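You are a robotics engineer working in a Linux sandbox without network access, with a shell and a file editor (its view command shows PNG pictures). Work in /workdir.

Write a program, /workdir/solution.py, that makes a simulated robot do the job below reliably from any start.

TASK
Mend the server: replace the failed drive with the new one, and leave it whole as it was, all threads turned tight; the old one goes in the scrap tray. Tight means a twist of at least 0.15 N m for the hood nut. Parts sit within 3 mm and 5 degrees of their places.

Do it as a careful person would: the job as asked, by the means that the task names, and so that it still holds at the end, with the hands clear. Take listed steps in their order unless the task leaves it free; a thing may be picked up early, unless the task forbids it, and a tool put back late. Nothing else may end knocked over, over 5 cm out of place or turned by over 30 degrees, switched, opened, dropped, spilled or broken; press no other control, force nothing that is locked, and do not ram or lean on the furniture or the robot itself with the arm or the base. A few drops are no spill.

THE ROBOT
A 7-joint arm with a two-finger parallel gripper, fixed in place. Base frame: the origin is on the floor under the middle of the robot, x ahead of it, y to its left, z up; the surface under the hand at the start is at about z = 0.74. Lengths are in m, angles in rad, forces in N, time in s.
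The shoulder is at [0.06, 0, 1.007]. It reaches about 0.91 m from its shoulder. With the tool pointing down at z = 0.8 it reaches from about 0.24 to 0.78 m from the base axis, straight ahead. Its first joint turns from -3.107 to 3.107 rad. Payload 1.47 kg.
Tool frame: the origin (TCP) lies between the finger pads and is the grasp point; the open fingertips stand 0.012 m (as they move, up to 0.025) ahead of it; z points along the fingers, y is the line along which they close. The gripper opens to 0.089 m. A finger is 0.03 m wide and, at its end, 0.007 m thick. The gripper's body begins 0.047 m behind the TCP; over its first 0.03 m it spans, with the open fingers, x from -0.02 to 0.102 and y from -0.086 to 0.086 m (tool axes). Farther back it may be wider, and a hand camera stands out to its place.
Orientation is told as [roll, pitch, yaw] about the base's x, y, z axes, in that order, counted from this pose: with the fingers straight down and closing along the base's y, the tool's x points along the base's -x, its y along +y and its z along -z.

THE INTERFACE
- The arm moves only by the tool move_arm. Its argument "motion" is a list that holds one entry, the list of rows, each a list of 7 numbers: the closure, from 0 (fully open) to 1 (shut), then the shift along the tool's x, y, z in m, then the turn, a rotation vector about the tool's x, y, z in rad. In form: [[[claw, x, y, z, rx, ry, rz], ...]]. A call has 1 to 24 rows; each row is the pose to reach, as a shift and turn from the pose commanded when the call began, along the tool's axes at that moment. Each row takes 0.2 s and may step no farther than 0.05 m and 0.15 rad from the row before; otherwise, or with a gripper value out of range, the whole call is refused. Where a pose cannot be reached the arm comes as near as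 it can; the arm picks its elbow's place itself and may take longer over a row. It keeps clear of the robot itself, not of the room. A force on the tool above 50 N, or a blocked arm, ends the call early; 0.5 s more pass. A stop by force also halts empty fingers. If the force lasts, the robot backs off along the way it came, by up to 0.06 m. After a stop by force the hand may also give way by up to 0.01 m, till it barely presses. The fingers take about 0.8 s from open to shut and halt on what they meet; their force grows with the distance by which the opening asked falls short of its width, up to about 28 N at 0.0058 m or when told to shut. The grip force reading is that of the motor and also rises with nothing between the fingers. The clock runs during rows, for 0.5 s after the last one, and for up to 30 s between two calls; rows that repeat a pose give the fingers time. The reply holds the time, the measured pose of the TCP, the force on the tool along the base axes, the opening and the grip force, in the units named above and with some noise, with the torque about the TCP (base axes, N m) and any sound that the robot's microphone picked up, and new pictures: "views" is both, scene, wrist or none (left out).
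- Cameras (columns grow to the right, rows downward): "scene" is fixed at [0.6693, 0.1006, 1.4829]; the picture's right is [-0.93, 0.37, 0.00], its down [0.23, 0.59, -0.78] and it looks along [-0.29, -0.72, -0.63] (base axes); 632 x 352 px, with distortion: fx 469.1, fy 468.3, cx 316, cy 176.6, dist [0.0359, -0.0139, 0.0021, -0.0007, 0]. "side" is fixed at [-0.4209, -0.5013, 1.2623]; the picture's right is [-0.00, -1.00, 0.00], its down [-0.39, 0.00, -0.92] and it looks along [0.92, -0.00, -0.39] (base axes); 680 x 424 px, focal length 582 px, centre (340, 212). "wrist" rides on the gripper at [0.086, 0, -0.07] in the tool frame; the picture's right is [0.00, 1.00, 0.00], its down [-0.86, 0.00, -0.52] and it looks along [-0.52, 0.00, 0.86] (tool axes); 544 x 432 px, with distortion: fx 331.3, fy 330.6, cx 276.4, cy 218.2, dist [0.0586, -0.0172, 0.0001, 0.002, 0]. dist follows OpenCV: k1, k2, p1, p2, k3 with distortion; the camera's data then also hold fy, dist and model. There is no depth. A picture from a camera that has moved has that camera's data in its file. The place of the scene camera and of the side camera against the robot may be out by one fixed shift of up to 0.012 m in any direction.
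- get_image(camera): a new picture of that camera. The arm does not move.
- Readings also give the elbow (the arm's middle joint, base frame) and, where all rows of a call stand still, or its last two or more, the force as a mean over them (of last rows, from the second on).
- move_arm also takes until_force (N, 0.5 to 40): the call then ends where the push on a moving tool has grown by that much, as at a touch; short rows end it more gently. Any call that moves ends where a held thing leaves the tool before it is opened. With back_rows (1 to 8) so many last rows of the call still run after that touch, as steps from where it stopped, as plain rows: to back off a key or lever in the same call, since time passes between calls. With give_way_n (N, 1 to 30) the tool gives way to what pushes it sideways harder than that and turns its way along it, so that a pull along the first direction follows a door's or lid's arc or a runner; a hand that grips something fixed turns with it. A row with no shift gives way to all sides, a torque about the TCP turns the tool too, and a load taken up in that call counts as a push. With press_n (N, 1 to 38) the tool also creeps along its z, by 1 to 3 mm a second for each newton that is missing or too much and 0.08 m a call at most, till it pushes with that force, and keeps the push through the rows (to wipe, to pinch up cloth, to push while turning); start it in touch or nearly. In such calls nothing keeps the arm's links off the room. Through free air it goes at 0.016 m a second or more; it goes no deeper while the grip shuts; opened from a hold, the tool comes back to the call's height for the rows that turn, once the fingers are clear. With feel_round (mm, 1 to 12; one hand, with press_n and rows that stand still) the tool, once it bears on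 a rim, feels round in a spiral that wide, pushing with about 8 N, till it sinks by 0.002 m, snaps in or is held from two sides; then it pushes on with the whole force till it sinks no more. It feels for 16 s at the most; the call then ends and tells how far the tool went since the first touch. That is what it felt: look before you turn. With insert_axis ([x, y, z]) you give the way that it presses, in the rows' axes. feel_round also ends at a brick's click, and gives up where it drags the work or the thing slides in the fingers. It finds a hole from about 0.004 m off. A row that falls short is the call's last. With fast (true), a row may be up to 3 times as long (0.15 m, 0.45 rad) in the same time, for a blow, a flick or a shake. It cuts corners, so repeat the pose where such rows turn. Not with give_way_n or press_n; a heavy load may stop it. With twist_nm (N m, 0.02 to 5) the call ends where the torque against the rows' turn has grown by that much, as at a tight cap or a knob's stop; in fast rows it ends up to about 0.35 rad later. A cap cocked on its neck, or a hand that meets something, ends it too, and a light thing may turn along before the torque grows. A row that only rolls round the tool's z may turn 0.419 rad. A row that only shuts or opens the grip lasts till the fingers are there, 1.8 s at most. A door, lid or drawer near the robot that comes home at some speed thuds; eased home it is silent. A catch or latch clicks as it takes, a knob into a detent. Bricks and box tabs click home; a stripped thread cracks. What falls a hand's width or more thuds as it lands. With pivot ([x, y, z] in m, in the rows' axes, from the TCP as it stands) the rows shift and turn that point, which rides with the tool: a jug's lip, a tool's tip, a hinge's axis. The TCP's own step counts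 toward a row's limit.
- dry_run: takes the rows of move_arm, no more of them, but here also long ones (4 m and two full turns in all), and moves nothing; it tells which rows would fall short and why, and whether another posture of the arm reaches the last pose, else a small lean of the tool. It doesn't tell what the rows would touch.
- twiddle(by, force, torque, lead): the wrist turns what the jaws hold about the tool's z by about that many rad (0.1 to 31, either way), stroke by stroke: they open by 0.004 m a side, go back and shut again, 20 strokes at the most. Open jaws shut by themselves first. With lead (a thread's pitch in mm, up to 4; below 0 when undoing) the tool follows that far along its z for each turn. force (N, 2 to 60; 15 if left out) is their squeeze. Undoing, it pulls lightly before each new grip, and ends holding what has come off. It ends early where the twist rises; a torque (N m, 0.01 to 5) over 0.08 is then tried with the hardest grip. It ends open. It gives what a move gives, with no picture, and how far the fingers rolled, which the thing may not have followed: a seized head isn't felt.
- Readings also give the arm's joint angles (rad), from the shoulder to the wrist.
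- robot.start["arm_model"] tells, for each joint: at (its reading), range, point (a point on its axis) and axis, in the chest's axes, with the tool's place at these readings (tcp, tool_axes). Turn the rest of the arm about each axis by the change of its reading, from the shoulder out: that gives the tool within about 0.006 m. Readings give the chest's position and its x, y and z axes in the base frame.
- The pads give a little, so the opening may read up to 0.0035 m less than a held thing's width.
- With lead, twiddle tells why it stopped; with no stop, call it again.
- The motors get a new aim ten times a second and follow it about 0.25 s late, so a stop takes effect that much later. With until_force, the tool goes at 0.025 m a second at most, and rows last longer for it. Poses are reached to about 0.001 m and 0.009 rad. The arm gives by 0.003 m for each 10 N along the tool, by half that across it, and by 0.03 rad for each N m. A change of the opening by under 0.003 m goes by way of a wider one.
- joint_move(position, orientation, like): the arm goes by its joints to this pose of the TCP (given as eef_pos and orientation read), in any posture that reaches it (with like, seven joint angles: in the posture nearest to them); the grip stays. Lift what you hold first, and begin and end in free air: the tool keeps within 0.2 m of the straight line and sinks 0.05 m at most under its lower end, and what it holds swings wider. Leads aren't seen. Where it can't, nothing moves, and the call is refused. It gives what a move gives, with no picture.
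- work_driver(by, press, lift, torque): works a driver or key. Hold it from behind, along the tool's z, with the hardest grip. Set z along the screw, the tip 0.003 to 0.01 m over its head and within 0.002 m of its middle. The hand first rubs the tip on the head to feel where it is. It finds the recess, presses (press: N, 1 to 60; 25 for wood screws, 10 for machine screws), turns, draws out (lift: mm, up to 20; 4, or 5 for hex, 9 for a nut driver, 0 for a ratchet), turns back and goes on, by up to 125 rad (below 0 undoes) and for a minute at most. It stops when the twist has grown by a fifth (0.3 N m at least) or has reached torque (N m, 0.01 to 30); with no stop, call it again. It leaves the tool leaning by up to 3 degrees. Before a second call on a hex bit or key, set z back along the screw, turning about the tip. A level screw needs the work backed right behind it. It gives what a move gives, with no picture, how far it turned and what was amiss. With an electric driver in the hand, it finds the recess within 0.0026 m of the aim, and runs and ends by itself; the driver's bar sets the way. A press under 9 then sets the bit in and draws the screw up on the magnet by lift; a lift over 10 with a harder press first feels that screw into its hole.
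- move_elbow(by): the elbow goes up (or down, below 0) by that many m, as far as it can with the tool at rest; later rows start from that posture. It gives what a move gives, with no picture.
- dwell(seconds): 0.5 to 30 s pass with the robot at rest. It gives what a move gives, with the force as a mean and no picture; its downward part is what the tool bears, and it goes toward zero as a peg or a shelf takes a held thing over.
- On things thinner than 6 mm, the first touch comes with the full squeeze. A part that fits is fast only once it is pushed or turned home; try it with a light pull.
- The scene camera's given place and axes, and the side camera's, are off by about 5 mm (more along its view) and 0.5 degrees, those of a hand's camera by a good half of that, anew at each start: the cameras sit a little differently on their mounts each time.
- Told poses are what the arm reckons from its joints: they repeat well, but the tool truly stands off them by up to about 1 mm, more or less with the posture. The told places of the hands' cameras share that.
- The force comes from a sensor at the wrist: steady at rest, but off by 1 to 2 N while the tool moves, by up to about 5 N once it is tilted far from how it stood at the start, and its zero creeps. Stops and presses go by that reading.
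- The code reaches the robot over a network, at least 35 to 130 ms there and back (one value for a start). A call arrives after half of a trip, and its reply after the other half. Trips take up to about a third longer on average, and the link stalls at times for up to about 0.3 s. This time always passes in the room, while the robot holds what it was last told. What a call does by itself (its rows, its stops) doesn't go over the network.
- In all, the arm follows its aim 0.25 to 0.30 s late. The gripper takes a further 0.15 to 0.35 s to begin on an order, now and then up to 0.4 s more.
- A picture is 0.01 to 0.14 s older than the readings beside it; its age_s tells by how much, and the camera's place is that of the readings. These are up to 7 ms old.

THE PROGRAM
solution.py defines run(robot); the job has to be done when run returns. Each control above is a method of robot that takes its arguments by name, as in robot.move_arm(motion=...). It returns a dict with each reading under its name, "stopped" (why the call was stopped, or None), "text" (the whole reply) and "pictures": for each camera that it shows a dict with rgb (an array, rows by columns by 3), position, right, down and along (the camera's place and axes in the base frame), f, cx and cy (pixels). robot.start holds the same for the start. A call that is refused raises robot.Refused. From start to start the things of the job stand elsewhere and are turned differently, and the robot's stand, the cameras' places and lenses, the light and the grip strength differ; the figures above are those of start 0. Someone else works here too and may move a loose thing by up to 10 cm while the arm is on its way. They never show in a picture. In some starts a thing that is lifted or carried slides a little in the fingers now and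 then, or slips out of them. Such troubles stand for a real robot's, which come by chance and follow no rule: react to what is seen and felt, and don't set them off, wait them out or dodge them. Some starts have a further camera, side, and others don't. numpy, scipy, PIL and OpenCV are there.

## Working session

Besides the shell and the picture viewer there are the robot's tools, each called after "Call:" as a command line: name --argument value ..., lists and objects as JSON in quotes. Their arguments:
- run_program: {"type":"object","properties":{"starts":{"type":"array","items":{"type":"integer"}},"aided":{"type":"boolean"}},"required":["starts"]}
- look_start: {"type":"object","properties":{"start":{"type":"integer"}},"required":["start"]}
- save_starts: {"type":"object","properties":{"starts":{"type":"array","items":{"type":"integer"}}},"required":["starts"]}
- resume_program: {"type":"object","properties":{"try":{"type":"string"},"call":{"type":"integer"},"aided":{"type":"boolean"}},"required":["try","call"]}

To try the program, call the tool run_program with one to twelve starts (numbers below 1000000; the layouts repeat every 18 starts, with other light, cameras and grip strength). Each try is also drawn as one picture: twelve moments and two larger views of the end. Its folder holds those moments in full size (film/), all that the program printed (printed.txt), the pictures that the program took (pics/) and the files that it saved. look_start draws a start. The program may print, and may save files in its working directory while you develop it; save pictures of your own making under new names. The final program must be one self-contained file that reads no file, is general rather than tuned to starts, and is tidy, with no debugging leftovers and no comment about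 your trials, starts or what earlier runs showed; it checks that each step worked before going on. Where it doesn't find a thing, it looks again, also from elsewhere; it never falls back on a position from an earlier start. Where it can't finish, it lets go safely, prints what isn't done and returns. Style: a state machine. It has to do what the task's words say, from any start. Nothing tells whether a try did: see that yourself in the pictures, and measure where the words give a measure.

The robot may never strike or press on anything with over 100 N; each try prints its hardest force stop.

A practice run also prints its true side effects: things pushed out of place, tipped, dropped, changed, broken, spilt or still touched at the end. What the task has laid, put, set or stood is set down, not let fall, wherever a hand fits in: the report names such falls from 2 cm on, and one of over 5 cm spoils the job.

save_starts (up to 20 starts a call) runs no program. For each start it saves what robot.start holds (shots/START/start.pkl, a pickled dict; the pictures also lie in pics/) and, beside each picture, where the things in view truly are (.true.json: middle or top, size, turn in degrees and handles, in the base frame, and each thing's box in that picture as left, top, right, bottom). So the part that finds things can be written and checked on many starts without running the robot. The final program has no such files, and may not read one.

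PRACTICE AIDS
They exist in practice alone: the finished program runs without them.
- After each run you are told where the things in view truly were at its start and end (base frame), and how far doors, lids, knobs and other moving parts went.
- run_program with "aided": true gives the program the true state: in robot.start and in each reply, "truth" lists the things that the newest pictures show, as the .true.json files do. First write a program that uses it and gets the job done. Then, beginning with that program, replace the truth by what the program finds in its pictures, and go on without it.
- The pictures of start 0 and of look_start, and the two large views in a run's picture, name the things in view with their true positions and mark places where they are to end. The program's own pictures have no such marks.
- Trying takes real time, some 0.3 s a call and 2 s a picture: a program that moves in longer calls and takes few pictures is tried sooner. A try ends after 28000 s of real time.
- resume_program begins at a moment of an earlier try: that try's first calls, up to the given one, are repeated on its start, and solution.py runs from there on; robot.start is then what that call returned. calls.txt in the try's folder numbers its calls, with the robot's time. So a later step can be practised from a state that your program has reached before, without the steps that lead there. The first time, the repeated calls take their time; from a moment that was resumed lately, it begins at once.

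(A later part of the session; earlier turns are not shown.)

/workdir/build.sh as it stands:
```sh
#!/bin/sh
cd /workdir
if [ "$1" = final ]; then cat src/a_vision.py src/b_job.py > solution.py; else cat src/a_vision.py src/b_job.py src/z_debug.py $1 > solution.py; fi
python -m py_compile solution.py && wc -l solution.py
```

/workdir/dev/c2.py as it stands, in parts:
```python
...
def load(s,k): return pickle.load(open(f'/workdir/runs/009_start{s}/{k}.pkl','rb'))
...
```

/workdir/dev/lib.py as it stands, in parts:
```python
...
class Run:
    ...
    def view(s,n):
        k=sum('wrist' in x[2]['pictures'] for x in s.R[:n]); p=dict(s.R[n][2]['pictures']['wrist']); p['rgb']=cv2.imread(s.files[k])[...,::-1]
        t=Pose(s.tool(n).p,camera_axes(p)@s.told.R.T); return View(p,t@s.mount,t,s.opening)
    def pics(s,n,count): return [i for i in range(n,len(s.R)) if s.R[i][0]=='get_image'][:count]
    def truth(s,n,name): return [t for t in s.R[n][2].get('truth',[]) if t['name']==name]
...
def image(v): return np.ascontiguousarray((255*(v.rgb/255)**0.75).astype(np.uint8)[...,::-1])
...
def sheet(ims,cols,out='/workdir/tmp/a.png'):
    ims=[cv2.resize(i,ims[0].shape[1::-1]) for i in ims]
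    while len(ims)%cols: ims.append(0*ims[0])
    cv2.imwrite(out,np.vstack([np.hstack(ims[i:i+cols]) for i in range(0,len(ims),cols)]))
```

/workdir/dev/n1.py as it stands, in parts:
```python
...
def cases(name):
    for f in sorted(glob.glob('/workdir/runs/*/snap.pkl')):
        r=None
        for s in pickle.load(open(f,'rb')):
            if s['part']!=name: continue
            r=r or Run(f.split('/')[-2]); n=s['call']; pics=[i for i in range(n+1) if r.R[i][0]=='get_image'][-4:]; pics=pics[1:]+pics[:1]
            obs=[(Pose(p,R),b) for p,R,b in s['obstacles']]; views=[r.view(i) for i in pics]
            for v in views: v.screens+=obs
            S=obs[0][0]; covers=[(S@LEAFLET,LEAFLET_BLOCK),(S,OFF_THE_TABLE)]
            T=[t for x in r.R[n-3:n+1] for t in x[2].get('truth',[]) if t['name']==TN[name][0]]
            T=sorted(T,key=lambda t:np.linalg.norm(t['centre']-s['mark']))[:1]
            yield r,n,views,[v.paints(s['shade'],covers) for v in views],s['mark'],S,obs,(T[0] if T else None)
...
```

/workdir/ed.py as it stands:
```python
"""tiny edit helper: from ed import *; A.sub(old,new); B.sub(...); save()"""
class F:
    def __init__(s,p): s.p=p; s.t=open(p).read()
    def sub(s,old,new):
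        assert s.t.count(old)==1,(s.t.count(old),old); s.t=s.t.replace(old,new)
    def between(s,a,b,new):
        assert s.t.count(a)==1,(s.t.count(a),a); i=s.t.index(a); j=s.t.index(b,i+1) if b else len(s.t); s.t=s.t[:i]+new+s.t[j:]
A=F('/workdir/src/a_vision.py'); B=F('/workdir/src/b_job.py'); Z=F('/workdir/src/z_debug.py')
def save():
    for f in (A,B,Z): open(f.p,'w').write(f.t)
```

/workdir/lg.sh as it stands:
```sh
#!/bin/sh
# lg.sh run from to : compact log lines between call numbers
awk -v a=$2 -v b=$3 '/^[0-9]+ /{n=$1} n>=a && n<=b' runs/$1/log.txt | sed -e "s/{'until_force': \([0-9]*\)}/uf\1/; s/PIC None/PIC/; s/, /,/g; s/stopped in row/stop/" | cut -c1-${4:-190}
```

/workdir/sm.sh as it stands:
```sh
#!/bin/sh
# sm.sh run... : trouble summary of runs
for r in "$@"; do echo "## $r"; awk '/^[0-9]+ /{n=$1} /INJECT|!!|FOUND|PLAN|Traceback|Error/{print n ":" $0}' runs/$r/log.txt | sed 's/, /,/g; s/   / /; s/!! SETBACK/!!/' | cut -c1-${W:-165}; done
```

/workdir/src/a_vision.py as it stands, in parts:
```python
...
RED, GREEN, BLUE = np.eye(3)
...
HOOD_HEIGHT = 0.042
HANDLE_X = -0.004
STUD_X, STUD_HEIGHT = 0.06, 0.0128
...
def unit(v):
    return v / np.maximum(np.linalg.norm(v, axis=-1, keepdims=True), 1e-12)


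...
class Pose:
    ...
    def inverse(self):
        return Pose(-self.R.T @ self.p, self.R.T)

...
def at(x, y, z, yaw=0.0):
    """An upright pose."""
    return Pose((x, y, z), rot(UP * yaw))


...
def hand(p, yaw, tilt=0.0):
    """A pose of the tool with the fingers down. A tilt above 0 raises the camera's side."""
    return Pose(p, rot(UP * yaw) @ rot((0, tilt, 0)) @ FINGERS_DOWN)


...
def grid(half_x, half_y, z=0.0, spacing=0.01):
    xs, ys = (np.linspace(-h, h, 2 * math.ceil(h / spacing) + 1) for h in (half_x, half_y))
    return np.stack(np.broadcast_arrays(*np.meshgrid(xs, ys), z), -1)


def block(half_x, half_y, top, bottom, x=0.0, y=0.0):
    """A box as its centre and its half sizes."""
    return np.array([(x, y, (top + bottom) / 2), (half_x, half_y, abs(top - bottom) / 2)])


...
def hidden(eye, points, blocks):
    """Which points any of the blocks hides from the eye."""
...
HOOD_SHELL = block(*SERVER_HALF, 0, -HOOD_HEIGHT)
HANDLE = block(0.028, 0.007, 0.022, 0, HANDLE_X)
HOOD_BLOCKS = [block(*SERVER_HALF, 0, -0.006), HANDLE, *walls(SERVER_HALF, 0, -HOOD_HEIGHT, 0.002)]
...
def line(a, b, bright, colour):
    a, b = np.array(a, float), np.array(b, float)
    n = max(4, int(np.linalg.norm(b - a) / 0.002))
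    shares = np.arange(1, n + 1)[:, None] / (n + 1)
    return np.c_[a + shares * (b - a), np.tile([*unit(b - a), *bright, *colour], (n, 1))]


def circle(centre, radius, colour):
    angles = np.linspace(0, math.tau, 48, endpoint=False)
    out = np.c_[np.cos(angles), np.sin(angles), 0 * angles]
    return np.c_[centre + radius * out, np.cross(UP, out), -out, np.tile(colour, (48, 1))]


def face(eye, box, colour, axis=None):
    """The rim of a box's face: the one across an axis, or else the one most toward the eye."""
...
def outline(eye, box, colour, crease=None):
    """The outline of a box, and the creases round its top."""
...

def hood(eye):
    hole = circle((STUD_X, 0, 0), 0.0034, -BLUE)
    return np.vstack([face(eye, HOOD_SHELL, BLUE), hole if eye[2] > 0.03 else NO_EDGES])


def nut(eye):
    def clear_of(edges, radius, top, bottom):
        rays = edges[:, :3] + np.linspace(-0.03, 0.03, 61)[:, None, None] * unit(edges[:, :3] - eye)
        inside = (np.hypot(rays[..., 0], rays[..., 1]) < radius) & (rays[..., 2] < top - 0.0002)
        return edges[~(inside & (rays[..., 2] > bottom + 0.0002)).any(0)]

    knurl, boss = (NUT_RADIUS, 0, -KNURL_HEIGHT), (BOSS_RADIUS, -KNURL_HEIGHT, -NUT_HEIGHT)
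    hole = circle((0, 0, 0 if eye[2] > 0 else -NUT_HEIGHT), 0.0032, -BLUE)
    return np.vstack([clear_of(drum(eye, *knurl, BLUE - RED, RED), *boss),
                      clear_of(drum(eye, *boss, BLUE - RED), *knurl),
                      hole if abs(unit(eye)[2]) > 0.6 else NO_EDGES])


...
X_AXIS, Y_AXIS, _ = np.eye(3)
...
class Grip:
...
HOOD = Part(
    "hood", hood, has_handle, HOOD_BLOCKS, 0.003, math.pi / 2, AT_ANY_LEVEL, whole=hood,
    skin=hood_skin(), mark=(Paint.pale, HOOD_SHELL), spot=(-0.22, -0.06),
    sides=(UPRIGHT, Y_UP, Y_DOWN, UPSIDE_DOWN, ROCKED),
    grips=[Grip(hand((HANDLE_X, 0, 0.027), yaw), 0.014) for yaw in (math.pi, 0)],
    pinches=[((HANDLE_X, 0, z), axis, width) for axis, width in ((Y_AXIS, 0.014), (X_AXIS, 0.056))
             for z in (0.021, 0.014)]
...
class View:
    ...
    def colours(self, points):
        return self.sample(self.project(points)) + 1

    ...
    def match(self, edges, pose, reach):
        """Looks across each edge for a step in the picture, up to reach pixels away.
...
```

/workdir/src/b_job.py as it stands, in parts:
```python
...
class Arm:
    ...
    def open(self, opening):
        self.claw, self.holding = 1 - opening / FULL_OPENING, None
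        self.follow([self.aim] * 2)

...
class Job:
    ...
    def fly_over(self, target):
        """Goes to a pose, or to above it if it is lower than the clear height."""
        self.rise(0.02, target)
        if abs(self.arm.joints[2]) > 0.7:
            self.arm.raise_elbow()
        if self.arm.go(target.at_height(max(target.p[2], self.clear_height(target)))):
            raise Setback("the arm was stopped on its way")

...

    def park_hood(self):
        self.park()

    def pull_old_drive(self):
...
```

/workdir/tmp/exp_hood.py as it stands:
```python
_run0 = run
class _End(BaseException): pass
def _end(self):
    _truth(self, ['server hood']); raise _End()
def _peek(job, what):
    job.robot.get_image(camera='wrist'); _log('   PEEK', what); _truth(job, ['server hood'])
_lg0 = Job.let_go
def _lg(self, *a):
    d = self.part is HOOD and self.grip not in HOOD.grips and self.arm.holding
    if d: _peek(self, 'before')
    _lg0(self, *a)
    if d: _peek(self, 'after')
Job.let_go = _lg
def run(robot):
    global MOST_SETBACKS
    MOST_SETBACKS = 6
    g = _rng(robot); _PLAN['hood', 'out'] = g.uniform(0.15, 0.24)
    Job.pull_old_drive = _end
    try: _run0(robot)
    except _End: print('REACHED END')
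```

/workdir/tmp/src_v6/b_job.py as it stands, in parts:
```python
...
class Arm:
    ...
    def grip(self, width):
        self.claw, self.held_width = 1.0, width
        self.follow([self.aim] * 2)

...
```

```bash
cd /workdir && W=150 ./sm.sh 040_start77 040_start78 040_start79 040_start80 | grep -v "isn't to be seen\|awkwardly$"; ./lg.sh 040_start78 113 128 170
```

```text
## 040_start77
60: INJECT ('hood','out') 0.185 [-94.4,-26.0,89.4,-0.0,-0.0,-0.1]
62:!! park_hood the part isn't in the fingers
## 040_start78
60: INJECT ('hood','out') 0.201 [-124.9,-34.5,93.0,-0.1,0.1,-0.0]
62:!! park_hood the part isn't in the fingers
73: FOUND hood 1.00 tilt 180 yaw 0 [-272,-22,-110] ('err',[0,0,1],'true tilt',180)
77: PLAN 180 ('w',0.002,'pick','yaw -90 tilt -45','place','yaw 180 tilt 45',[-170.0,-60.0,-90.0],90,'mid') 18s
111: FOUND hood 0.99 tilt 90 yaw 90 [-162,-61,-90] ('err',[0,1,0],'true tilt',90)
115: PLAN 180 ('w',0.056,'pick','yaw 0 tilt 29','place','yaw -90 tilt -59',[-220.0,-60.0,-100.0],0,'goal') 1s
123:!! lift_awkward_part the part isn't in the fingers
134: FOUND hood 0.99 tilt 90 yaw -93 [-132,19,-90] ('err',[1,0,0],'true tilt',90)
138: PLAN 180 ('w',0.056,'pick','yaw -3 tilt 29','place','yaw -29 tilt -60',[-220.0,-60.0,-100.0],0,'goal') 1s
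144:!! lift_awkward_part something is in the way round the hood
154: FOUND hood 0.99 tilt 90 yaw -93 [-132,19,-90] ('err',[1,0,0],'true tilt',90)
## 040_start79
61: INJECT ('hood','out') 0.165 [-94.1,-25.7,90.5,0.1,-0.0,0.3]
63:!! park_hood the part isn't in the fingers
74: FOUND hood 1.00 tilt 180 yaw -142 [-243,-120,-111] ('err',[0,-1,1],'true tilt',180)
78: PLAN 180 ('w',0.002,'pick','yaw -52 tilt 30','place','yaw 0 tilt -60',[-170.0,-60.0,-90.0],90,'mid') 22s
112: FOUND hood 1.00 tilt 90 yaw -89 [-162,-61,-89] ('err',[1,1,1],'true tilt',90)
118: PLAN 180 ('w',0.056,'pick','yaw -179 tilt -44','place','yaw -119 tilt 44',[-220.0,-60.0,-100.0],0,'goal') 1s
152: FOUND hood 1.00 tilt 0 yaw -29 [-216,-64,-109] ('err',[1,-1,2],'true tilt',0)
## 040_start80
60: INJECT ('hood','out') 0.24 [-156.9,-43.3,92.7,-0.2,0.2,-0.0]
62:!! park_hood the part isn't in the fingers
73: FOUND hood 0.94 tilt 155 yaw 135 [-155,-167,-110] ('err',[0,2,1],'true tilt',156)
77: PLAN 180 ('w',0.002,'pick','yaw -134 tilt -14','place','yaw -180 tilt 49',[-170.0,-60.0,-90.0],90,'mid') 24s
111: FOUND hood 1.00 tilt 90 yaw -89 [-161,-60,-90] ('err',[1,1,0],'true tilt',90)
115: PLAN 180 ('w',0.056,'pick','yaw -179 tilt -54','place','yaw 0 tilt 34',[-220.0,-60.0,-100.0],0,'goal') 1s
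149: FOUND hood 1.00 tilt 0 yaw 89 [-220,-53,-110] ('err',[0,1,0],'true tilt',0)
113 PIC
!! SETBACK lift_hood the hood lies awkwardly
== lift_awkward_part
114 move 2  399.9 [0.5326,-0.2231,1.0718] [0.002,0.454,2.358] F [0.2,-1.1,-0.1] w 0.0888 J [-0.6,-0.2,0.2,0.5] 
115 PIC
   PLAN 180 ('w',0.056,'pick','yaw 0 tilt 29','place','yaw -90 tilt -59',[-220.0,-60.0,-100.0],0,'goal') 1s
116 move 2  403.1 [0.5329,-0.2223,1.0721] [-0.007,0.448,2.354] F [0.03,-1.12,0.17] w 0.0708 J [-0.6,-0.2,0.2,0.5] 
117 move 19  407.7 [0.5707,-0.2902,0.9574] [-0.005,-0.523,-2.34] F [-0.2,-1.2,0.1] w 0.0708 J [-0.4,0.6,0.1,-1.0] 
118 move 4 uf10 411.6 [0.5707,-0.2902,0.8795] [-0.005,-0.523,-2.34] F [0.0,-1.2,0.4] w 0.0708 J [-0.4,0.7,0.2,-0.9] 
119 move 2  412.6 [0.5702,-0.2904,0.8697] [-0.005,-0.523,-2.34] F [0.0,-1.3,0.7] w 0.0708 J [-0.4,0.7,0.1,-0.9] 
120 move 12 uf4 415.6 [0.5709,-0.2905,0.8174] [-0.005,-0.523,-2.34] F [-0.1,-1.1,0.7] w 0.0708 J [-0.4,0.7,0.1,-0.9] 
121 move 2 uf4 416.6 [0.5711,-0.2908,0.8123] [0.0,-0.531,-2.353] F [0.1,-1.6,0.5] w 0.0708 J [-0.4,0.8,0.1,-0.8] 
122 move 2 uf4 417.8 [0.5716,-0.2897,0.8094] [0.001,-0.526,-2.347] F [0.4,-0.7,0.2] w 0.0708 J [-0.4,0.8,0.1,-0.8] 
   take hood [-172.4,-60.8,-89.6,-90.0,0.0,90.6] w 0.056 off [-0.1,-0.2,-0.9,0.1,-0.1,0.0]
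123 move 2  419.8 [0.5711,-0.2903,0.8096] [0.001,-0.526,-2.347] F [0.24,-1.12,0.69] w 0.0 J [-0.4,0.8,0.1,-0.8] 
!! SETBACK lift_awkward_part the part isn't in the fingers
124 move 2  421.8 [0.5711,-0.2903,0.8096] [0.001,-0.526,-2.347] F [0.33,-1.09,0.63] w 0.0712 J [-0.4,0.8,0.1,-0.8] 
== lift_hood
125 move 2  423.4 [0.5711,-0.2903,0.8096] [0.001,-0.526,-2.347] F [0.37,-1.03,0.53] w 0.0888 J [-0.4,0.8,0.1,-0.8] 
126 move 14  426.9 [0.57,-0.2905,1.0654] [0.003,-0.526,-2.347] F [0.3,-1.2,0.3] w 0.0888 J [-0.4,0.6,0.1,-1.1] 
127 move 19  431.3 [0.4361,-0.297,1.0714] [-0.005,0.452,2.353] F [0.1,-1.2,0.2] w 0.0888 J [-0.8,-0.3,0.1,0.1] 
128 PIC
```

```bash
cd /workdir && ./lg.sh 040_start78 138 145 170; cat > tmp/t2.py <<'E'
exec(open('/workdir/dev/lib.py').read())
r=Run('040s78')
ims=[image(r.view(n)) for n in r.pics(128,5)[1:]]
sheet([cv2.resize(i,None,fx=.6,fy=.6,interpolation=cv2.INTER_AREA) for i in ims],4)
E
python tmp/t2.py
```

```text
138 PIC
   PLAN 180 ('w',0.056,'pick','yaw -3 tilt 29','place','yaw -29 tilt -60',[-220.0,-60.0,-100.0],0,'goal') 1s
139 move 2  454.2 [0.5323,-0.2232,1.0724] [0.002,0.449,2.361] F [0.19,-1.1,0.09] w 0.0708 J [-0.8,-0.2,0.4,0.4] 
140 move 19  458.6 [0.5967,-0.3679,0.957] [-0.002,-0.52,-2.412] F [-0.2,-1.4,0.2] w 0.0708 J [-0.5,1.0,0.2,-1.1] 
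141 move 4 uf10 462.6 [0.6111,-0.3748,0.8798] [-0.002,-0.52,-2.412] F [0.1,-1.3,0.1] w 0.0708 J [-0.5,1.1,0.2,-1.1] 
142 move 2  463.6 [0.6126,-0.3749,0.8689] [-0.002,-0.522,-2.412] F [0.2,-0.9,-0.2] w 0.0708 J [-0.5,1.1,0.2,-1.1] 
143 move 12 uf4 466.6 [0.6129,-0.3751,0.8239] [-0.002,-0.52,-2.412] F [0.3,-0.9,1.0] w 0.0712 J [-0.5,1.1,0.2,-1.0] stop 12: FORCE
144 move 5 uf4 468.0 [0.6137,-0.3747,0.8237] [-0.002,-0.52,-2.412] F [0.3,-1.4,1.3] w 0.0708 J [-0.5,1.1,0.2,-1.0] stop 4: FORCE
!! SETBACK lift_awkward_part something is in the way round the hood
== lift_hood
145 move 2  469.4 [0.6137,-0.3747,0.8237] [-0.002,-0.522,-2.412] F [0.28,-1.23,0.53] w 0.0888 J [-0.5,1.1,0.2,-1.0] 
```

View /workdir/tmp/a.png

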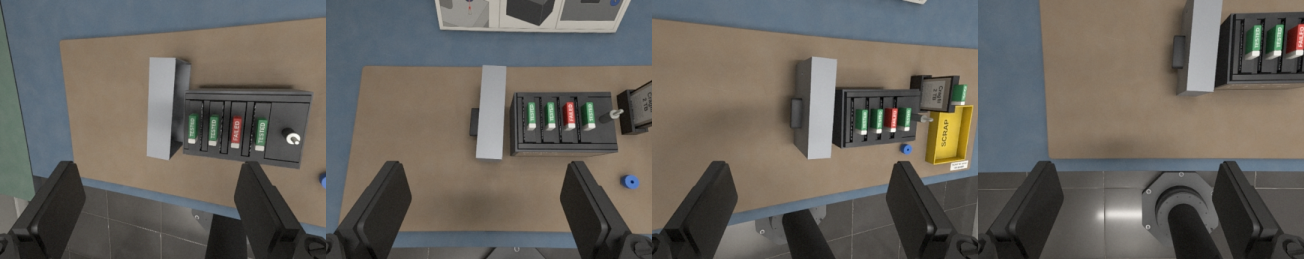

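```bash
cd /workdir && cat > tmp/e1.py <<'E'
from ed import *
A.sub("pinches=[((HANDLE_X, 0, z), axis, width)","pinches=[((0, 0, z), axis, width)")
B.sub('''    def park_hood(self):
''','''    def park_hood(self):
        self.fly_over(self.server @ at(HOOD.spot[0], 0, 0) @ self.grip.tool)
''')
save()
E
PYTHONPATH=. python tmp/e1.py && sed -i 's/MOST_SETBACKS = 6/MOST_SETBACKS = 7/; s/g.uniform(0.15, 0.24)/g.uniform(0.15, 0.23)/' tmp/exp_hood.py && ./build.sh "tmp/inject.py tmp/exp_hood.py"
```

```text
1821 solution.py
```

Call:
run_program --starts '[77,78,81,82,83,84,85,86]' --aided true

```text
start 77: the program ran to its end; ended at 516 s after 162 calls; force stops 0; side effects: none; picture: runs/041_start77/film.png
truly, at the start (base frame, m): server hood middle [0.441, -0.512, 0.879], turned -135.0 degrees; drive middle [0.349, -0.66, 0.81], turned -135.0 degrees; hood nut middle [0.399, -0.554, 0.899], turned -135.0 degrees; scrap tray top [0.187, -0.668, 0.752], turned -45.0 degrees; server middle [0.441, -0.512, 0.825], turned -135.0 degrees; brown work board middle [0.427, -0.498, 0.761], turned -135.0 degrees
truly, at the end (base frame, m): server hood middle [0.513, -0.357, 0.8], turned -45.0 degrees; drive middle [0.484, -0.47, 0.822], turned -135.0 degrees; drive middle [0.463, -0.49, 0.822], turned -135.0 degrees; drive middle [0.349, -0.66, 0.81], turned -135.0 degrees; drive middle [0.422, -0.531, 0.822], turned -135.0 degrees; hood nut middle [0.264, -0.546, 0.757], turned 45.0 degrees; failed drive middle [0.443, -0.511, 0.822], turned -135.0 degrees; scrap tray top [0.187, -0.668, 0.752], turned -45.0 degrees; server middle [0.441, -0.512, 0.825], turned -135.0 degrees; brown work board middle [0.427, -0.498, 0.761], turned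 -135.0 degrees
Trying to put the hood aside: the part isn't in the fingers
Trying to lift the hood off: the hood lies awkwardly
Trying to lift the hood off: the hood lies awkwardly
Trying to lift a part that lies awkwardly: something is in the way round the hood
Trying to lift the hood off: the hood lies awkwardly
Trying to lift a part that lies awkwardly: something is in the way round the hood
Trying to lift the hood off: the hood lies awkwardly
Trying to lift a part that lies awkwardly: something is in the way round the hood
Not done: lift the hood off; put the hood aside; pull the failed drive; lay it in the scrap tray; fetch the new drive; put it in the empty bay; press the drives home; fetch the hood; put the hood back on; fetch the nut; set it on the stud; screw it down; turn it tight

start 78: the program ran to its end; ended at 509 s after 162 calls; force stops 0; side effects: none; picture: runs/041_start78/film.png
truly, at the start (base frame, m): server hood middle [0.477, -0.477, 0.879], turned -135.0 degrees; drive middle [0.385, -0.625, 0.81], turned -135.0 degrees; hood nut middle [0.434, -0.519, 0.899], turned -135.0 degrees; scrap tray top [0.222, -0.632, 0.752], turned -45.0 degrees; scrap tray middle [0.222, -0.632, 0.762], turned -45.0 degrees
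truly, at the end (base frame, m): server hood middle [0.547, -0.321, 0.8], turned -44.0 degrees; drive middle [0.519, -0.434, 0.822], turned -135.0 degrees; drive middle [0.498, -0.455, 0.822], turned -135.0 degrees; drive middle [0.385, -0.625, 0.81], turned -135.0 degrees; drive middle [0.457, -0.496, 0.822], turned -135.0 degrees; hood nut middle [0.301, -0.512, 0.757], turned 46.0 degrees; failed drive middle [0.478, -0.475, 0.822], turned -135.0 degrees; scrap tray top [0.222, -0.632, 0.752], turned -45.0 degrees; server middle [0.476, -0.477, 0.825], turned -135.0 degrees; brown work board middle [0.462, -0.463, 0.761], turned -135.0 degrees
Trying to put the hood aside: the part isn't in the fingers
Trying to lift the hood off: the hood lies awkwardly
Trying to lift the hood off: the hood lies awkwardly
Trying to lift a part that lies awkwardly: something is in the way round the hood
Trying to lift the hood off: the hood lies awkwardly
Trying to lift a part that lies awkwardly: something is in the way round the hood
Trying to lift the hood off: the hood lies awkwardly
Trying to lift a part that lies awkwardly: something is in the way round the hood
Not done: lift the hood off; put the hood aside; pull the failed drive; lay it in the scrap tray; fetch the new drive; put it in the empty bay; press the drives home; fetch the hood; put the hood back on; fetch the nut; set it on the stud; screw it down; turn it tight

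start 81: the program ran to its end; ended at 514 s after 166 calls; force stops 0; side effects: none; picture: runs/041_start81/film.png
truly, at the start (base frame, m): server hood middle [0.477, -0.477, 0.879], turned -135.0 degrees; drive middle [0.385, -0.625, 0.81], turned -135.0 degrees; hood nut middle [0.434, -0.519, 0.899], turned -135.0 degrees; scrap tray top [0.222, -0.632, 0.752], turned -45.0 degrees; scrap tray middle [0.222, -0.632, 0.762], turned -45.0 degrees
truly, at the end (base frame, m): server hood middle [0.59, -0.278, 0.8], turned -45.0 degrees; drive middle [0.519, -0.434, 0.822], turned -135.0 degrees; drive middle [0.498, -0.455, 0.822], turned -135.0 degrees; drive middle [0.385, -0.625, 0.81], turned -135.0 degrees; drive middle [0.457, -0.496, 0.822], turned -135.0 degrees; hood nut middle [0.299, -0.512, 0.757], turned 46.0 degrees; failed drive middle [0.478, -0.475, 0.822], turned -135.0 degrees; scrap tray top [0.222, -0.632, 0.752], turned -45.0 degrees; server middle [0.477, -0.477, 0.825], turned -135.0 degrees
Trying to put the hood aside: the part isn't in the fingers
Trying to lift the hood off: the hood lies awkwardly
Trying to lift the hood off: the hood lies awkwardly
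Trying to lift a part that lies awkwardly: something is in the way round the hood
Trying to lift the hood off: the hood lies awkwardly
Trying to lift a part that lies awkwardly: something is in the way round the hood
Trying to lift the hood off: the hood lies awkwardly
Trying to lift a part that lies awkwardly: something is in the way round the hood
Not done: lift the hood off; put the hood aside; pull the failed drive; lay it in the scrap tray; fetch the new drive; put it in the empty bay; press the drives home; fetch the hood; put the hood back on; fetch the nut; set it on the stud; screw it down; turn it tight

start 82: the program ran to its end; ended at 507 s after 164 calls; force stops 0; side effects: none; picture: runs/041_start82/film.png
truly, at the start (base frame, m): server hood middle [0.477, -0.406, 0.879], turned -135.0 degrees; drive middle [0.385, -0.554, 0.81], turned -135.0 degrees; hood nut middle [0.434, -0.448, 0.899], turned -135.0 degrees; scrap tray top [0.222, -0.561, 0.752], turned -45.0 degrees
truly, at the end (base frame, m): server hood middle [0.547, -0.251, 0.8], turned -44.0 degrees; drive middle [0.519, -0.364, 0.822], turned -135.0 degrees; drive middle [0.498, -0.384, 0.822], turned -135.0 degrees; drive middle [0.385, -0.554, 0.81], turned -135.0 degrees; drive middle [0.457, -0.425, 0.822], turned -135.0 degrees; hood nut middle [0.3, -0.441, 0.757], turned 45.0 degrees; failed drive middle [0.478, -0.405, 0.822], turned -135.0 degrees; scrap tray top [0.222, -0.561, 0.752], turned -45.0 degrees; server middle [0.477, -0.406, 0.825], turned -135.0 degrees; brown work board middle [0.462, -0.392, 0.761], turned -135.0 degrees
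Trying to put the hood aside: the part isn't in the fingers
Trying to lift the hood off: the hood lies awkwardly
Trying to lift the hood off: the hood lies awkwardly
Trying to lift a part that lies awkwardly: something is in the way round the hood
Trying to lift the hood off: the hood lies awkwardly
Trying to lift a part that lies awkwardly: something is in the way round the hood
Trying to lift the hood off: the hood lies awkwardly
Trying to lift a part that lies awkwardly: something is in the way round the hood
Not done: lift the hood off; put the hood aside; pull the failed drive; lay it in the scrap tray; fetch the new drive; put it in the empty bay; press the drives home; fetch the hood; put the hood back on; fetch the nut; set it on the stud; screw it down; turn it tight

start 83: the program ran to its end; ended at 539 s after 189 calls; force stops 0; side effects: none; picture: runs/041_start83/film.png
truly, at the start (base frame, m): server hood middle [0.512, -0.441, 0.879], turned -135.0 degrees; drive middle [0.42, -0.59, 0.81], turned -135.0 degrees; hood nut middle [0.469, -0.484, 0.899], turned -135.0 degrees; scrap tray top [0.257, -0.597, 0.752], turned -45.0 degrees; server middle [0.512, -0.441, 0.825], turned -135.0 degrees; brown work board middle [0.498, -0.427, 0.761], turned -135.0 degrees
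truly, at the end (base frame, m): server hood middle [0.622, -0.253, 0.779], turned -135.0 degrees; drive middle [0.554, -0.399, 0.822], turned -135.0 degrees; drive middle [0.534, -0.419, 0.822], turned -135.0 degrees; drive middle [0.42, -0.59, 0.81], turned -135.0 degrees; drive middle [0.493, -0.46, 0.822], turned -135.0 degrees; hood nut middle [0.334, -0.477, 0.757], turned 44.0 degrees; failed drive middle [0.513, -0.44, 0.822], turned -135.0 degrees; scrap tray top [0.257, -0.597, 0.752], turned -45.0 degrees; server middle [0.512, -0.441, 0.825], turned -135.0 degrees; brown work board middle [0.498, -0.427, 0.761], turned -135.0 degrees
Trying to put the hood aside: the part isn't in the fingers
Trying to lift the hood off: the hood lies awkwardly
Trying to lift the hood off: the hood lies awkwardly
Trying to set that part down better: the hood doesn't come down where it should
Trying to set that part down better: the hood doesn't come down where it should
Trying to set that part down better: the hood doesn't come down where it should
Trying to set that part down better: the hood doesn't come down where it should
REACHED END

start 84: the program ran to its end; ended at 539 s after 169 calls; force stops 0; side effects: none; picture: runs/041_start84/film.png
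truly, at the start (base frame, m): server hood middle [0.406, -0.477, 0.879], turned -135.0 degrees; drive middle [0.314, -0.625, 0.81], turned -135.0 degrees; hood nut middle [0.363, -0.519, 0.899], turned -135.0 degrees; scrap tray top [0.151, -0.632, 0.752], turned -45.0 degrees; scrap tray middle [0.151, -0.632, 0.762], turned -45.0 degrees; server middle [0.406, -0.477, 0.825], turned -135.0 degrees; brown work board middle [0.392, -0.463, 0.761], turned -135.0 degrees
truly, at the end (base frame, m): server hood middle [0.521, -0.279, 0.8], turned -45.0 degrees; drive middle [0.448, -0.434, 0.822], turned -135.0 degrees; drive middle [0.428, -0.455, 0.822], turned -135.0 degrees; drive middle [0.314, -0.625, 0.81], turned -135.0 degrees; drive middle [0.387, -0.496, 0.822], turned -135.0 degrees; hood nut middle [0.229, -0.511, 0.757], turned 45.0 degrees; failed drive middle [0.407, -0.475, 0.822], turned -135.0 degrees; scrap tray top [0.151, -0.632, 0.752], turned -45.0 degrees; server middle [0.406, -0.477, 0.825], turned -135.0 degrees; brown work board middle [0.392, -0.463, 0.761], turned -135.0 degrees
Trying to put the hood aside: the part isn't in the fingers
Trying to lift the hood off: the hood lies awkwardly
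Trying to lift the hood off: the hood lies awkwardly
Trying to lift a part that lies awkwardly: something is in the way round the hood
Trying to lift the hood off: the hood lies awkwardly
Trying to lift a part that lies awkwardly: the part isn't in the fingers
Trying to lift the hood off: the hood lies awkwardly
Trying to lift a part that lies awkwardly: the part isn't in the fingers
Not done: lift the hood off; put the hood aside; pull the failed drive; lay it in the scrap tray; fetch the new drive; put it in the empty bay; press the drives home; fetch the hood; put the hood back on; fetch the nut; set it on the stud; screw it down; turn it tight

start 85: the program ran to its end; ended at 522 s after 165 calls; force stops 0; side effects: none; picture: runs/041_start85/film.png
truly, at the start (base frame, m): server hood middle [0.477, -0.406, 0.879], turned -135.0 degrees; drive middle [0.385, -0.554, 0.81], turned -135.0 degrees; hood nut middle [0.434, -0.448, 0.899], turned -135.0 degrees; scrap tray top [0.222, -0.561, 0.752], turned -45.0 degrees; scrap tray middle [0.222, -0.561, 0.762], turned -45.0 degrees
truly, at the end (base frame, m): server hood middle [0.632, -0.164, 0.8], turned 15.0 degrees; drive middle [0.519, -0.364, 0.822], turned -135.0 degrees; drive middle [0.498, -0.384, 0.822], turned -135.0 degrees; drive middle [0.385, -0.554, 0.81], turned -135.0 degrees; drive middle [0.457, -0.425, 0.822], turned -135.0 degrees; hood nut middle [0.344, -0.444, 0.757], turned 56.0 degrees; failed drive middle [0.478, -0.405, 0.822], turned -135.0 degrees; scrap tray top [0.222, -0.561, 0.752], turned -45.0 degrees; server middle [0.477, -0.406, 0.825], turned -135.0 degrees
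Trying to put the nut aside: the part isn't in the fingers
Trying to put the hood aside: the part isn't in the fingers
Trying to lift the hood off: the hood lies awkwardly
Trying to lift the hood off: the hood lies awkwardly
Trying to lift a part that lies awkwardly: something is in the way round the hood
Trying to lift the hood off: the hood lies awkwardly
Trying to lift a part that lies awkwardly: something is in the way round the hood
Trying to lift the hood off: the hood lies awkwardly
Trying to lift a part that lies awkwardly: something is in the way round the hood
Not done: lift the hood off; put the hood aside; pull the failed drive; lay it in the scrap tray; fetch the new drive; put it in the empty bay; press the drives home; fetch the hood; put the hood back on; fetch the nut; set it on the stud; screw it down; turn it tight

start 86: the program ran to its end; ended at 556 s after 173 calls; force stops 0; side effects: none; picture: runs/041_start86/film.png
truly, at the start (base frame, m): server hood middle [0.406, -0.406, 0.879], turned -135.0 degrees; drive middle [0.314, -0.554, 0.81], turned -135.0 degrees; hood nut middle [0.363, -0.448, 0.899], turned -135.0 degrees; scrap tray top [0.151, -0.561, 0.752], turned -45.0 degrees; server middle [0.406, -0.406, 0.825], turned -135.0 degrees; brown work board middle [0.392, -0.392, 0.761], turned -135.0 degrees
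truly, at the end (base frame, m): server hood middle [0.521, -0.205, 0.8], turned -15.0 degrees; drive middle [0.448, -0.363, 0.822], turned -135.0 degrees; drive middle [0.428, -0.384, 0.822], turned -135.0 degrees; drive middle [0.314, -0.554, 0.81], turned -135.0 degrees; drive middle [0.387, -0.425, 0.822], turned -135.0 degrees; hood nut middle [0.229, -0.441, 0.757], turned 45.0 degrees; failed drive middle [0.407, -0.404, 0.822], turned -135.0 degrees; scrap tray top [0.151, -0.561, 0.752], turned -45.0 degrees; server middle [0.406, -0.406, 0.825], turned -135.0 degrees
Trying to put the hood aside: the part isn't in the fingers
Trying to lift the hood off: the hood lies awkwardly
Trying to lift the hood off: the hood lies awkwardly
Trying to lift a part that lies awkwardly: the part isn't in the fingers
Trying to lift the hood off: the hood lies awkwardly
Trying to lift a part that lies awkwardly: the part isn't in the fingers
Trying to lift the hood off: the hood lies awkwardly
Trying to lift a part that lies awkwardly: something is in the way round the hood
Not done: lift the hood off; put the hood aside; pull the failed drive; lay it in the scrap tray; fetch the new drive; put it in the empty bay; press the drives home; fetch the hood; put the hood back on; fetch the nut; set it on the stud; screw it down; turn it tight
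```

```bash
cd /workdir && for r in 040_start79 040_start80 041_start83 041_start86 041_start84; do echo $r; grep -A1 "take hood.* w 0.056" runs/$r/log.txt | cut -c1-150; done; cat > tmp/t2.py <<'E'
exec(open('/workdir/dev/lib.py').read())
import ast
ims=[]
for name in ('041s77','041s78','041s82','041s86','040s79','040s80'):
    r=Run(name); n=0
    for l in r.log.split('\n'):
        m=re.match(r'(\d+) ',l)
        if m: n=int(m.group(1))
        if 'FOUND hood' in l and ' tilt 90 ' in l: break
    t=r.truth(n,'server hood')[0]; v=r.view(r.pics(n-2,1)[0])
    sn=[s for s in pickle.load(open(r.d+'/snap.pkl','rb')) if s['call']==n][0]
    S=r.server; yaw=math.radians(t['yaw']); c=np.array(t['centre'])
    # ortho at z = handle top face
    z=c[2]+0.007; P=at(c[0],c[1],z,yaw); g=grid(0.09,0.06,0,0.0005)
    im=np.ascontiguousarray((255*(v.colours(P(g))/255).clip(0,1)**0.6).astype(np.uint8)[...,::-1])
    for x in range(-80,81,20): cv2.line(im,(180+2*x,0),(180+2*x,8),(0,0,255))
    for x in (-28,28): cv2.line(im,(180+2*x,0),(180+2*x,240),(0,255,255))
    cv2.putText(im,name,(5,230),0,0.5,(0,255,255)); ims.append(im); print(name,{k:t[k] for k in t if k not in('box',)})
sheet(ims,3)
E
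python tmp/t2.py | cut -c1-260
```

```text
040_start79
   take hood [-171.8, -60.6, -89.4, 90.0, -0.0, -89.9] w 0.056 off [0.3, -0.0, -0.4, 0.1, -0.0, 0.1]
126 move 2  422.2 [0.5434, -0.1888, 0.8102] [-0.007, 0.787, 0.78] F [1.16, -0.15, 1.6] w 0.0561 J [-0.6, 0.9, 0.7, 2.7] 
040_start80
   take hood [-171.0, -60.3, -89.6, 90.0, -0.0, -89.8] w 0.056 off [-0.3, 0.1, -0.4, 0.1, 0.2, -0.2]
123 move 2  420.7 [0.544, -0.2596, 0.8064] [0.002, 0.958, 0.791] F [1.04, 0.52, 1.41] w 0.0559 J [-0.3, 0.9, 0.2, 2.5] 
041_start83
   take hood [-268.3, -56.0, -90.0, -90.0, 0.0, -60.7] w 0.056 off [-0.0, 0.1, 0.2, 0.2, 0.2, 0.1]
125 move 2  425.1 [0.6535, -0.2372, 0.8119] [0.002, -0.524, 1.295] F [0.5, -1.29, 2.11] w 0.0562 J [-0.8, 0.9, 0.4, 1.2] 
041_start86
   take hood [-196.3, -44.6, -90.0, -90.0, 0.0, -59.9] w 0.056 off [0.4, -0.0, -0.6, 0.0, 0.0, 0.1]
126 move 2  430.8 [0.5073, -0.2582, 0.8102] [-0.002, 0.263, -1.827] F [0.01, 0.06, -0.25] w 0.0 J [-0.7, 0.4, 0.1, -2.1] 
--
   take hood [-196.0, -44.5, -90.1, -90.0, 0.0, -59.9] w 0.056 off [0.2, 0.3, -0.4, 0.0, 0.1, -0.3]
150 move 2  493.8 [0.5071, -0.2583, 0.8105] [0.0, 0.264, -1.826] F [-0.06, 0.23, 0.16] w 0.0 J [-0.6, 0.4, 0.0, -2.1] 
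041_start84
   take hood [-190.2, -59.0, -89.7, -90.0, 0.0, -89.7] w 0.056 off [-0.0, -0.7, 0.1, -0.2, -0.1, 0.0]
144 move 2  473.5 [0.4823, -0.3174, 0.8093] [0.002, 0.258, -2.356] F [0.29, -0.48, -0.52] w 0.0 J [-0.4, 0.4, -0.3, -1.9] 
--
   take hood [-190.1, -59.1, -89.3, 90.0, 0.0, 90.2] w 0.056 off [-0.5, -0.1, 0.0, 0.0, -0.1, -0.0]
167 move 2  533.9 [0.4844, -0.3159, 0.8105] [0.0, 0.0, -2.353] F [-0.24, -0.39, -0.36] w 0.0 J [-0.5, 0.4, -0.2, -1.5] 
041s77 {'name': 'server hood', 'centre': [0.514, -0.357, 0.8], 'size': [0.164, 0.104, 0.062], 'yaw': -45.0, 'tilt': 90, 'foot_top_z': [0.748, 0.852]}
041s78 {'name': 'server hood', 'centre': [0.548, -0.32, 0.8], 'size': [0.164, 0.104, 0.062], 'yaw': -45.0, 'tilt': 90, 'foot_top_z': [0.748, 0.852]}
041s82 {'name': 'server hood', 'centre': [0.549, -0.249, 0.8], 'size': [0.164, 0.104, 0.062], 'yaw': -45.0, 'tilt': 90, 'foot_top_z': [0.748, 0.852]}
041s86 {'name': 'server hood', 'centre': [0.521, -0.205, 0.8], 'size': [0.164, 0.104, 0.062], 'yaw': -15.0, 'tilt': 90, 'foot_top_z': [0.748, 0.852]}
040s79 {'name': 'server hood', 'centre': [0.512, -0.214, 0.8], 'size': [0.164, 0.104, 0.062], 'yaw': 135.0, 'tilt': 90, 'foot_top_z': [0.748, 0.852]}
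040s80 {'name': 'server hood', 'centre': [0.512, -0.286, 0.8], 'size': [0.164, 0.104, 0.062], 'yaw': 135.0, 'tilt': 90, 'foot_top_z': [0.748, 0.852]}
```

View /workdir/tmp/a.png

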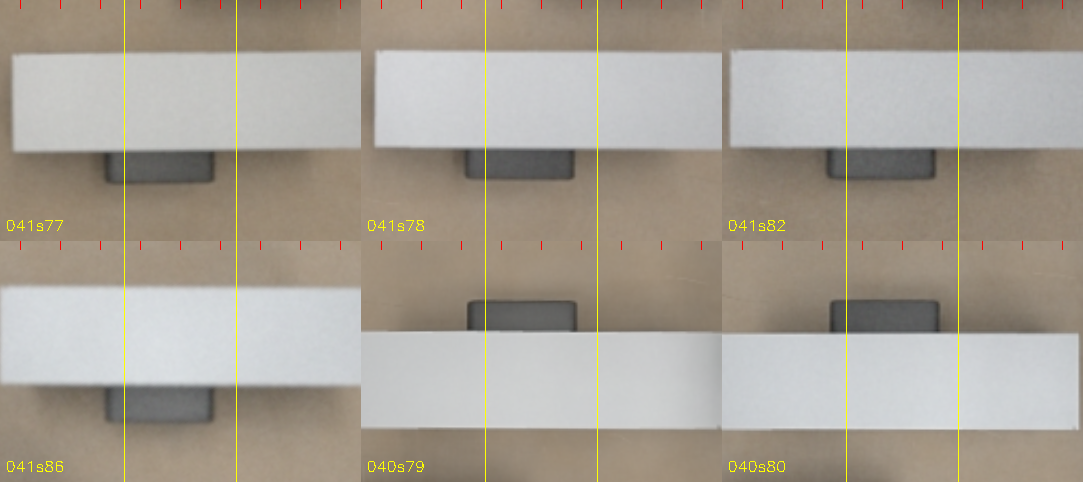

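```bash
cd /workdir && cat > tmp/e1.py <<'E'
from ed import *
A.sub("pinches=[((0, 0, z), axis, width) for axis, width in ((Y_AXIS, 0.014), (X_AXIS, 0.056))\n             for z in (0.021, 0.014)]",
"pinches=[((HANDLE_X, 0, z), axis, width)\n             for axis, width in ((Y_AXIS, 0.014), (X_AXIS, 0.056)) for z in (0.021, 0.014)]")
A.sub("HANDLE_X = -0.004","HANDLE_X, BALANCE_X = -0.01, -0.004")
A.sub("HANDLE = block(0.028, 0.007, 0.022, 0, HANDLE_X)","HANDLE = block(0.028, 0.007, 0.02, 0, HANDLE_X)")
A.sub("grips=[Grip(hand((HANDLE_X, 0, 0.027), yaw)","grips=[Grip(hand((BALANCE_X, 0, 0.027), yaw)")
A.between("def hood(eye):","def nut(eye):",'''def hood(eye):
    """The rim of a face, and what tells its ends apart: the hole from above, else the handle."""
    hole, handle = circle((STUD_X, 0, 0), 0.0034, -BLUE), outline(eye, HANDLE, -RED)
    handle = handle[~hidden(eye, handle[:, :3], [HOOD_SHELL])]
    return np.vstack([face(eye, HOOD_SHELL, BLUE), hole if unit(eye)[2] > 0.6 else handle])


''')
save()
E
PYTHONPATH=. python tmp/e1.py; cat ed.py; grep -n -A8 "^def hood(eye" src/a_vision.py; cat dev/n2.py; ./lg.sh 041_start83 125 142 170
```

```text
"""tiny edit helper: from ed import *; A.sub(old,new); B.sub(...); save()"""
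class F:
    def __init__(s,p): s.p=p; s.t=open(p).read()
    def sub(s,old,new):
        assert s.t.count(old)==1,(s.t.count(old),old); s.t=s.t.replace(old,new)
    def between(s,a,b,new):
        assert s.t.count(a)==1,(s.t.count(a),a); i=s.t.index(a); j=s.t.index(b,i+1) if b else len(s.t); s.t=s.t[:i]+new+s.t[j:]
A=F('/workdir/src/a_vision.py'); B=F('/workdir/src/b_job.py'); Z=F('/workdir/src/z_debug.py')
def save():
    for f in (A,B,Z): open(f.p,'w').write(f.t)
319:def hood(eye):
320-    """The rim of a face, and what tells its ends apart: the hole from above, else the handle."""
321-    hole, handle = circle((STUD_X, 0, 0), 0.0034, -BLUE), outline(eye, HANDLE, -RED)
322-    handle = handle[~hidden(eye, handle[:, :3], [HOOD_SHELL])]
323-    return np.vstack([face(eye, HOOD_SHELL, BLUE), hole if unit(eye)[2] > 0.6 else handle])
324-
325-
326-def nut(eye):
327-    def clear_of(edges, radius, top, bottom):
exec(open('/workdir/dev/n1.py').read().split("\nif __name__")[0])
for name in sys.argv[1:]:
  o=[]
  for r,n,views,paints,mark,S,obs,T in cases(name):
    if not T: continue
    P=resting_pose(views,paints,PARTS[name],mark,S.raised(-SERVER_HEIGHT),obs)
    e=np.linalg.norm(P((0,0,TN[name][1]))-T['centre'])*1000 if P else 999; t=tilt(P) if P else -1
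    o.append('%.0f'%e if e<4 and abs(t-T.get('tilt',0))<6 else 'BAD(%s:%d e%.0f t%d/%s)'%(r.name,n,e,t,T.get('tilt',0)))
  print(name,*o)
125 move 2  425.1 [0.6535,-0.2372,0.8119] [0.002,-0.524,1.295] F [0.5,-1.29,2.11] w 0.0562 J [-0.8,0.9,0.4,1.2] 
126 move 5  426.7 [0.6529,-0.2366,0.8198] [0.007,-0.52,1.293] F [-0.3,-0.1,-2.4] w 0.0562 J [-0.8,0.9,0.4,1.2] 
127 move 20  431.4 [0.6533,-0.2356,0.9998] [0.009,-0.52,1.292] F [-0.5,0.0,-2.2] w 0.0562 J [-0.8,0.8,0.4,1.4] 
== set_part_right
128 move 20  436.0 [0.6172,-0.2353,1.0006] [0.002,1.044,2.364] F [-0.2,0.7,-3.5] w 0.0562 J [-0.5,0.1,0.2,2.0] 
129 PIC
   held hood 0.78 [-219.6,-63.4,93.0,-0.3,0.2,-0.2] slip [1.2,-3.4,9.3,-0.1,0.2,-0.2]
130 move 2  437.4 [0.6195,-0.2372,1.0008] [0.002,1.044,2.364] F [-0.1,0.3,-3.3] w 0.0562 J [-0.5,0.1,0.2,2.0] 
131 move 6 uf10 444.4 [0.6202,-0.2378,0.8476] [0.008,1.051,2.37] F [-0.1,0.4,-3.0] w 0.0562 J [-0.6,0.4,0.3,2.5] 
132 move 7 uf4 446.4 [0.6208,-0.2377,0.8203] [0.019,1.051,2.379] F [1.0,0.5,-0.4] w 0.0562 J [-0.6,0.5,0.3,2.6] 
133 move 10 uf4 447.8 [0.6196,-0.2372,0.8189] [0.021,1.053,2.384] F [0.3,1.0,-2.3] w 0.0562 J [-0.6,0.5,0.3,2.6] stop 3: FORCE
134 move 9 uf4 449.0 [0.6199,-0.2377,0.8197] [0.006,1.052,2.363] F [-0.5,0.6,-1.8] w 0.0562 J [-0.6,0.5,0.3,2.6] stop 3: FORCE
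135 PIC
   held hood 0.79 [-219.3,-60.3,-87.0,-0.2,-0.1,-0.2] slip [1.7,-4.0,10.1,-0.4,0.1,-0.0]
!! SETBACK set_part_right the hood doesn't come down where it should
== set_part_right
136 move 11  452.1 [0.6197,-0.2393,1.0018] [-0.003,1.051,2.354] F [0.0,0.3,-3.5] w 0.0562 J [-0.6,0.1,0.2,2.0] 
137 move 2  453.2 [0.6167,-0.2374,1.0018] [-0.012,1.042,2.354] F [0.1,0.6,-3.5] w 0.0562 J [-0.6,0.1,0.2,2.0] 
138 PIC
   held hood 0.79 [-217.4,-62.9,95.0,-0.7,0.4,0.2] slip [1.7,-4.0,10.1,-0.4,0.1,0.0]
139 move 2  454.4 [0.6203,-0.2388,1.0022] [-0.014,1.042,2.354] F [0.1,0.7,-3.4] w 0.0562 J [-0.6,0.1,0.2,2.0] 
140 move 6 uf10 461.5 [0.6211,-0.2378,0.8459] [-0.007,1.047,2.361] F [0.0,0.3,-3.2] w 0.0562 J [-0.6,0.4,0.2,2.5] 
141 move 7 uf4 463.6 [0.6212,-0.2378,0.8195] [0.003,1.052,2.37] F [-0.1,0.6,-1.2] w 0.0562 J [-0.6,0.5,0.2,2.6] 
142 move 10 uf4 464.8 [0.6212,-0.2369,0.8187] [0.019,1.052,2.386] F [0.6,0.7,-2.0] w 0.0562 J [-0.5,0.5,0.2,2.6] stop 3: FORCE
```

```bash
cd /workdir && cat > tmp/t2.py <<'E'
exec(open('/workdir/dev/lib.py').read())
r=Run('041s83'); S=r.server
for n in r.pics(105,12):
    for t in r.truth(n,'server hood'): print(n,np.round(S.inverse()(t['centre'])*1000),t['yaw']+135,t.get('tilt'),t.get('foot_top_z'))
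ims=[image(r.view(n)) for n in (129,135)]
sheet(ims,2)
E
python tmp/t2.py; grep "FOUND\|take hood" runs/041_start83/log.txt; head -20 dev/n1.py
```

```text
106 [-278.  -62.  -90.] 299.0 90 [0.748, 0.852]
108 [-278.  -62.  -90.] 299.0 90 [0.748, 0.852]
110 [-278.  -62.  -90.] 299.0 90 [0.748, 0.852]
112 [-278.  -62.  -90.] 299.0 90 [0.748, 0.852]
114 [-278.  -62.  -90.] 299.0 90 [0.748, 0.852]
116 [-278.  -62.  -90.] 299.0 90 [0.748, 0.852]
129 [-210.  -56.   70.] 0.0 1 [0.927, 0.993]
135 [-210.  -53. -110.] 0.0 0 [0.748, 0.811]
138 [-209.  -55.   72.] 0.0 1 [0.929, 0.995]
146 [-211.  -53. -111.] 0.0 0 [0.748, 0.81]
149 [-208.  -56.   73.] 0.0 1 [0.93, 0.996]
157 [-211.  -53. -111.] 0.0 0 [0.748, 0.81]
   take hood [-0.1, 0.5, 0.1, 0.0, 0.0, 0.0] w 0.014 off [-0.4, 0.5, -0.1, -0.2, -0.1, 0.3]
   FOUND hood 0.73 tilt 180 yaw 171 [-266, -12, -111] ('err', [-1, 0, 0], 'true tilt', 180)
   take hood [-265.5, -11.6, -121.4, 180.0, 0.0, -8.4] w 0.002 off [0.9, 0.4, -0.3, 0.0, 0.3, 0.1]
   FOUND hood 0.97 tilt 90 yaw 53 [-277, -61, -90] ('err', [0, -1, 1], 'true tilt', 90)
   take hood [-268.3, -56.0, -90.0, -90.0, 0.0, -60.7] w 0.056 off [-0.0, 0.1, 0.2, 0.2, 0.2, 0.1]
   FOUND hood 0.84 tilt 0 yaw 0 [-211, -54, -110] ('err', [-1, 0, 1], 'true tilt', 0)
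exec(open('/workdir/dev/lib.py').read())
import warnings; warnings.simplefilter('ignore')
PARTS={p.name:p for p in (NUT,HOOD,OLD_DRIVE,NEW_DRIVE)}
TN={'nut': ('hood nut', -0.009), 'hood': ('server hood', -0.01), 'failed drive': ('failed drive', -0.062), 'new drive': ('drive', -0.062)}
def tilt(P): return round(math.degrees(math.acos(np.clip(P.R[2,2],-1,1))))
def cases(name):
    for f in sorted(glob.glob('/workdir/runs/*/snap.pkl')):
        r=None
        for s in pickle.load(open(f,'rb')):
            if s['part']!=name: continue
            r=r or Run(f.split('/')[-2]); n=s['call']; pics=[i for i in range(n+1) if r.R[i][0]=='get_image'][-4:]; pics=pics[1:]+pics[:1]
            obs=[(Pose(p,R),b) for p,R,b in s['obstacles']]; views=[r.view(i) for i in pics]
            for v in views: v.screens+=obs
            S=obs[0][0]; covers=[(S@LEAFLET,LEAFLET_BLOCK),(S,OFF_THE_TABLE)]
            T=[t for x in r.R[n-3:n+1] for t in x[2].get('truth',[]) if t['name']==TN[name][0]]
            T=sorted(T,key=lambda t:np.linalg.norm(t['centre']-s['mark']))[:1]
            yield r,n,views,[v.paints(s['shade'],covers) for v in views],s['mark'],S,obs,(T[0] if T else None)
if __name__=='__main__':
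  for r,n,views,paints,mark,S,obs,T in cases('nut'):
    if not T: continue
```

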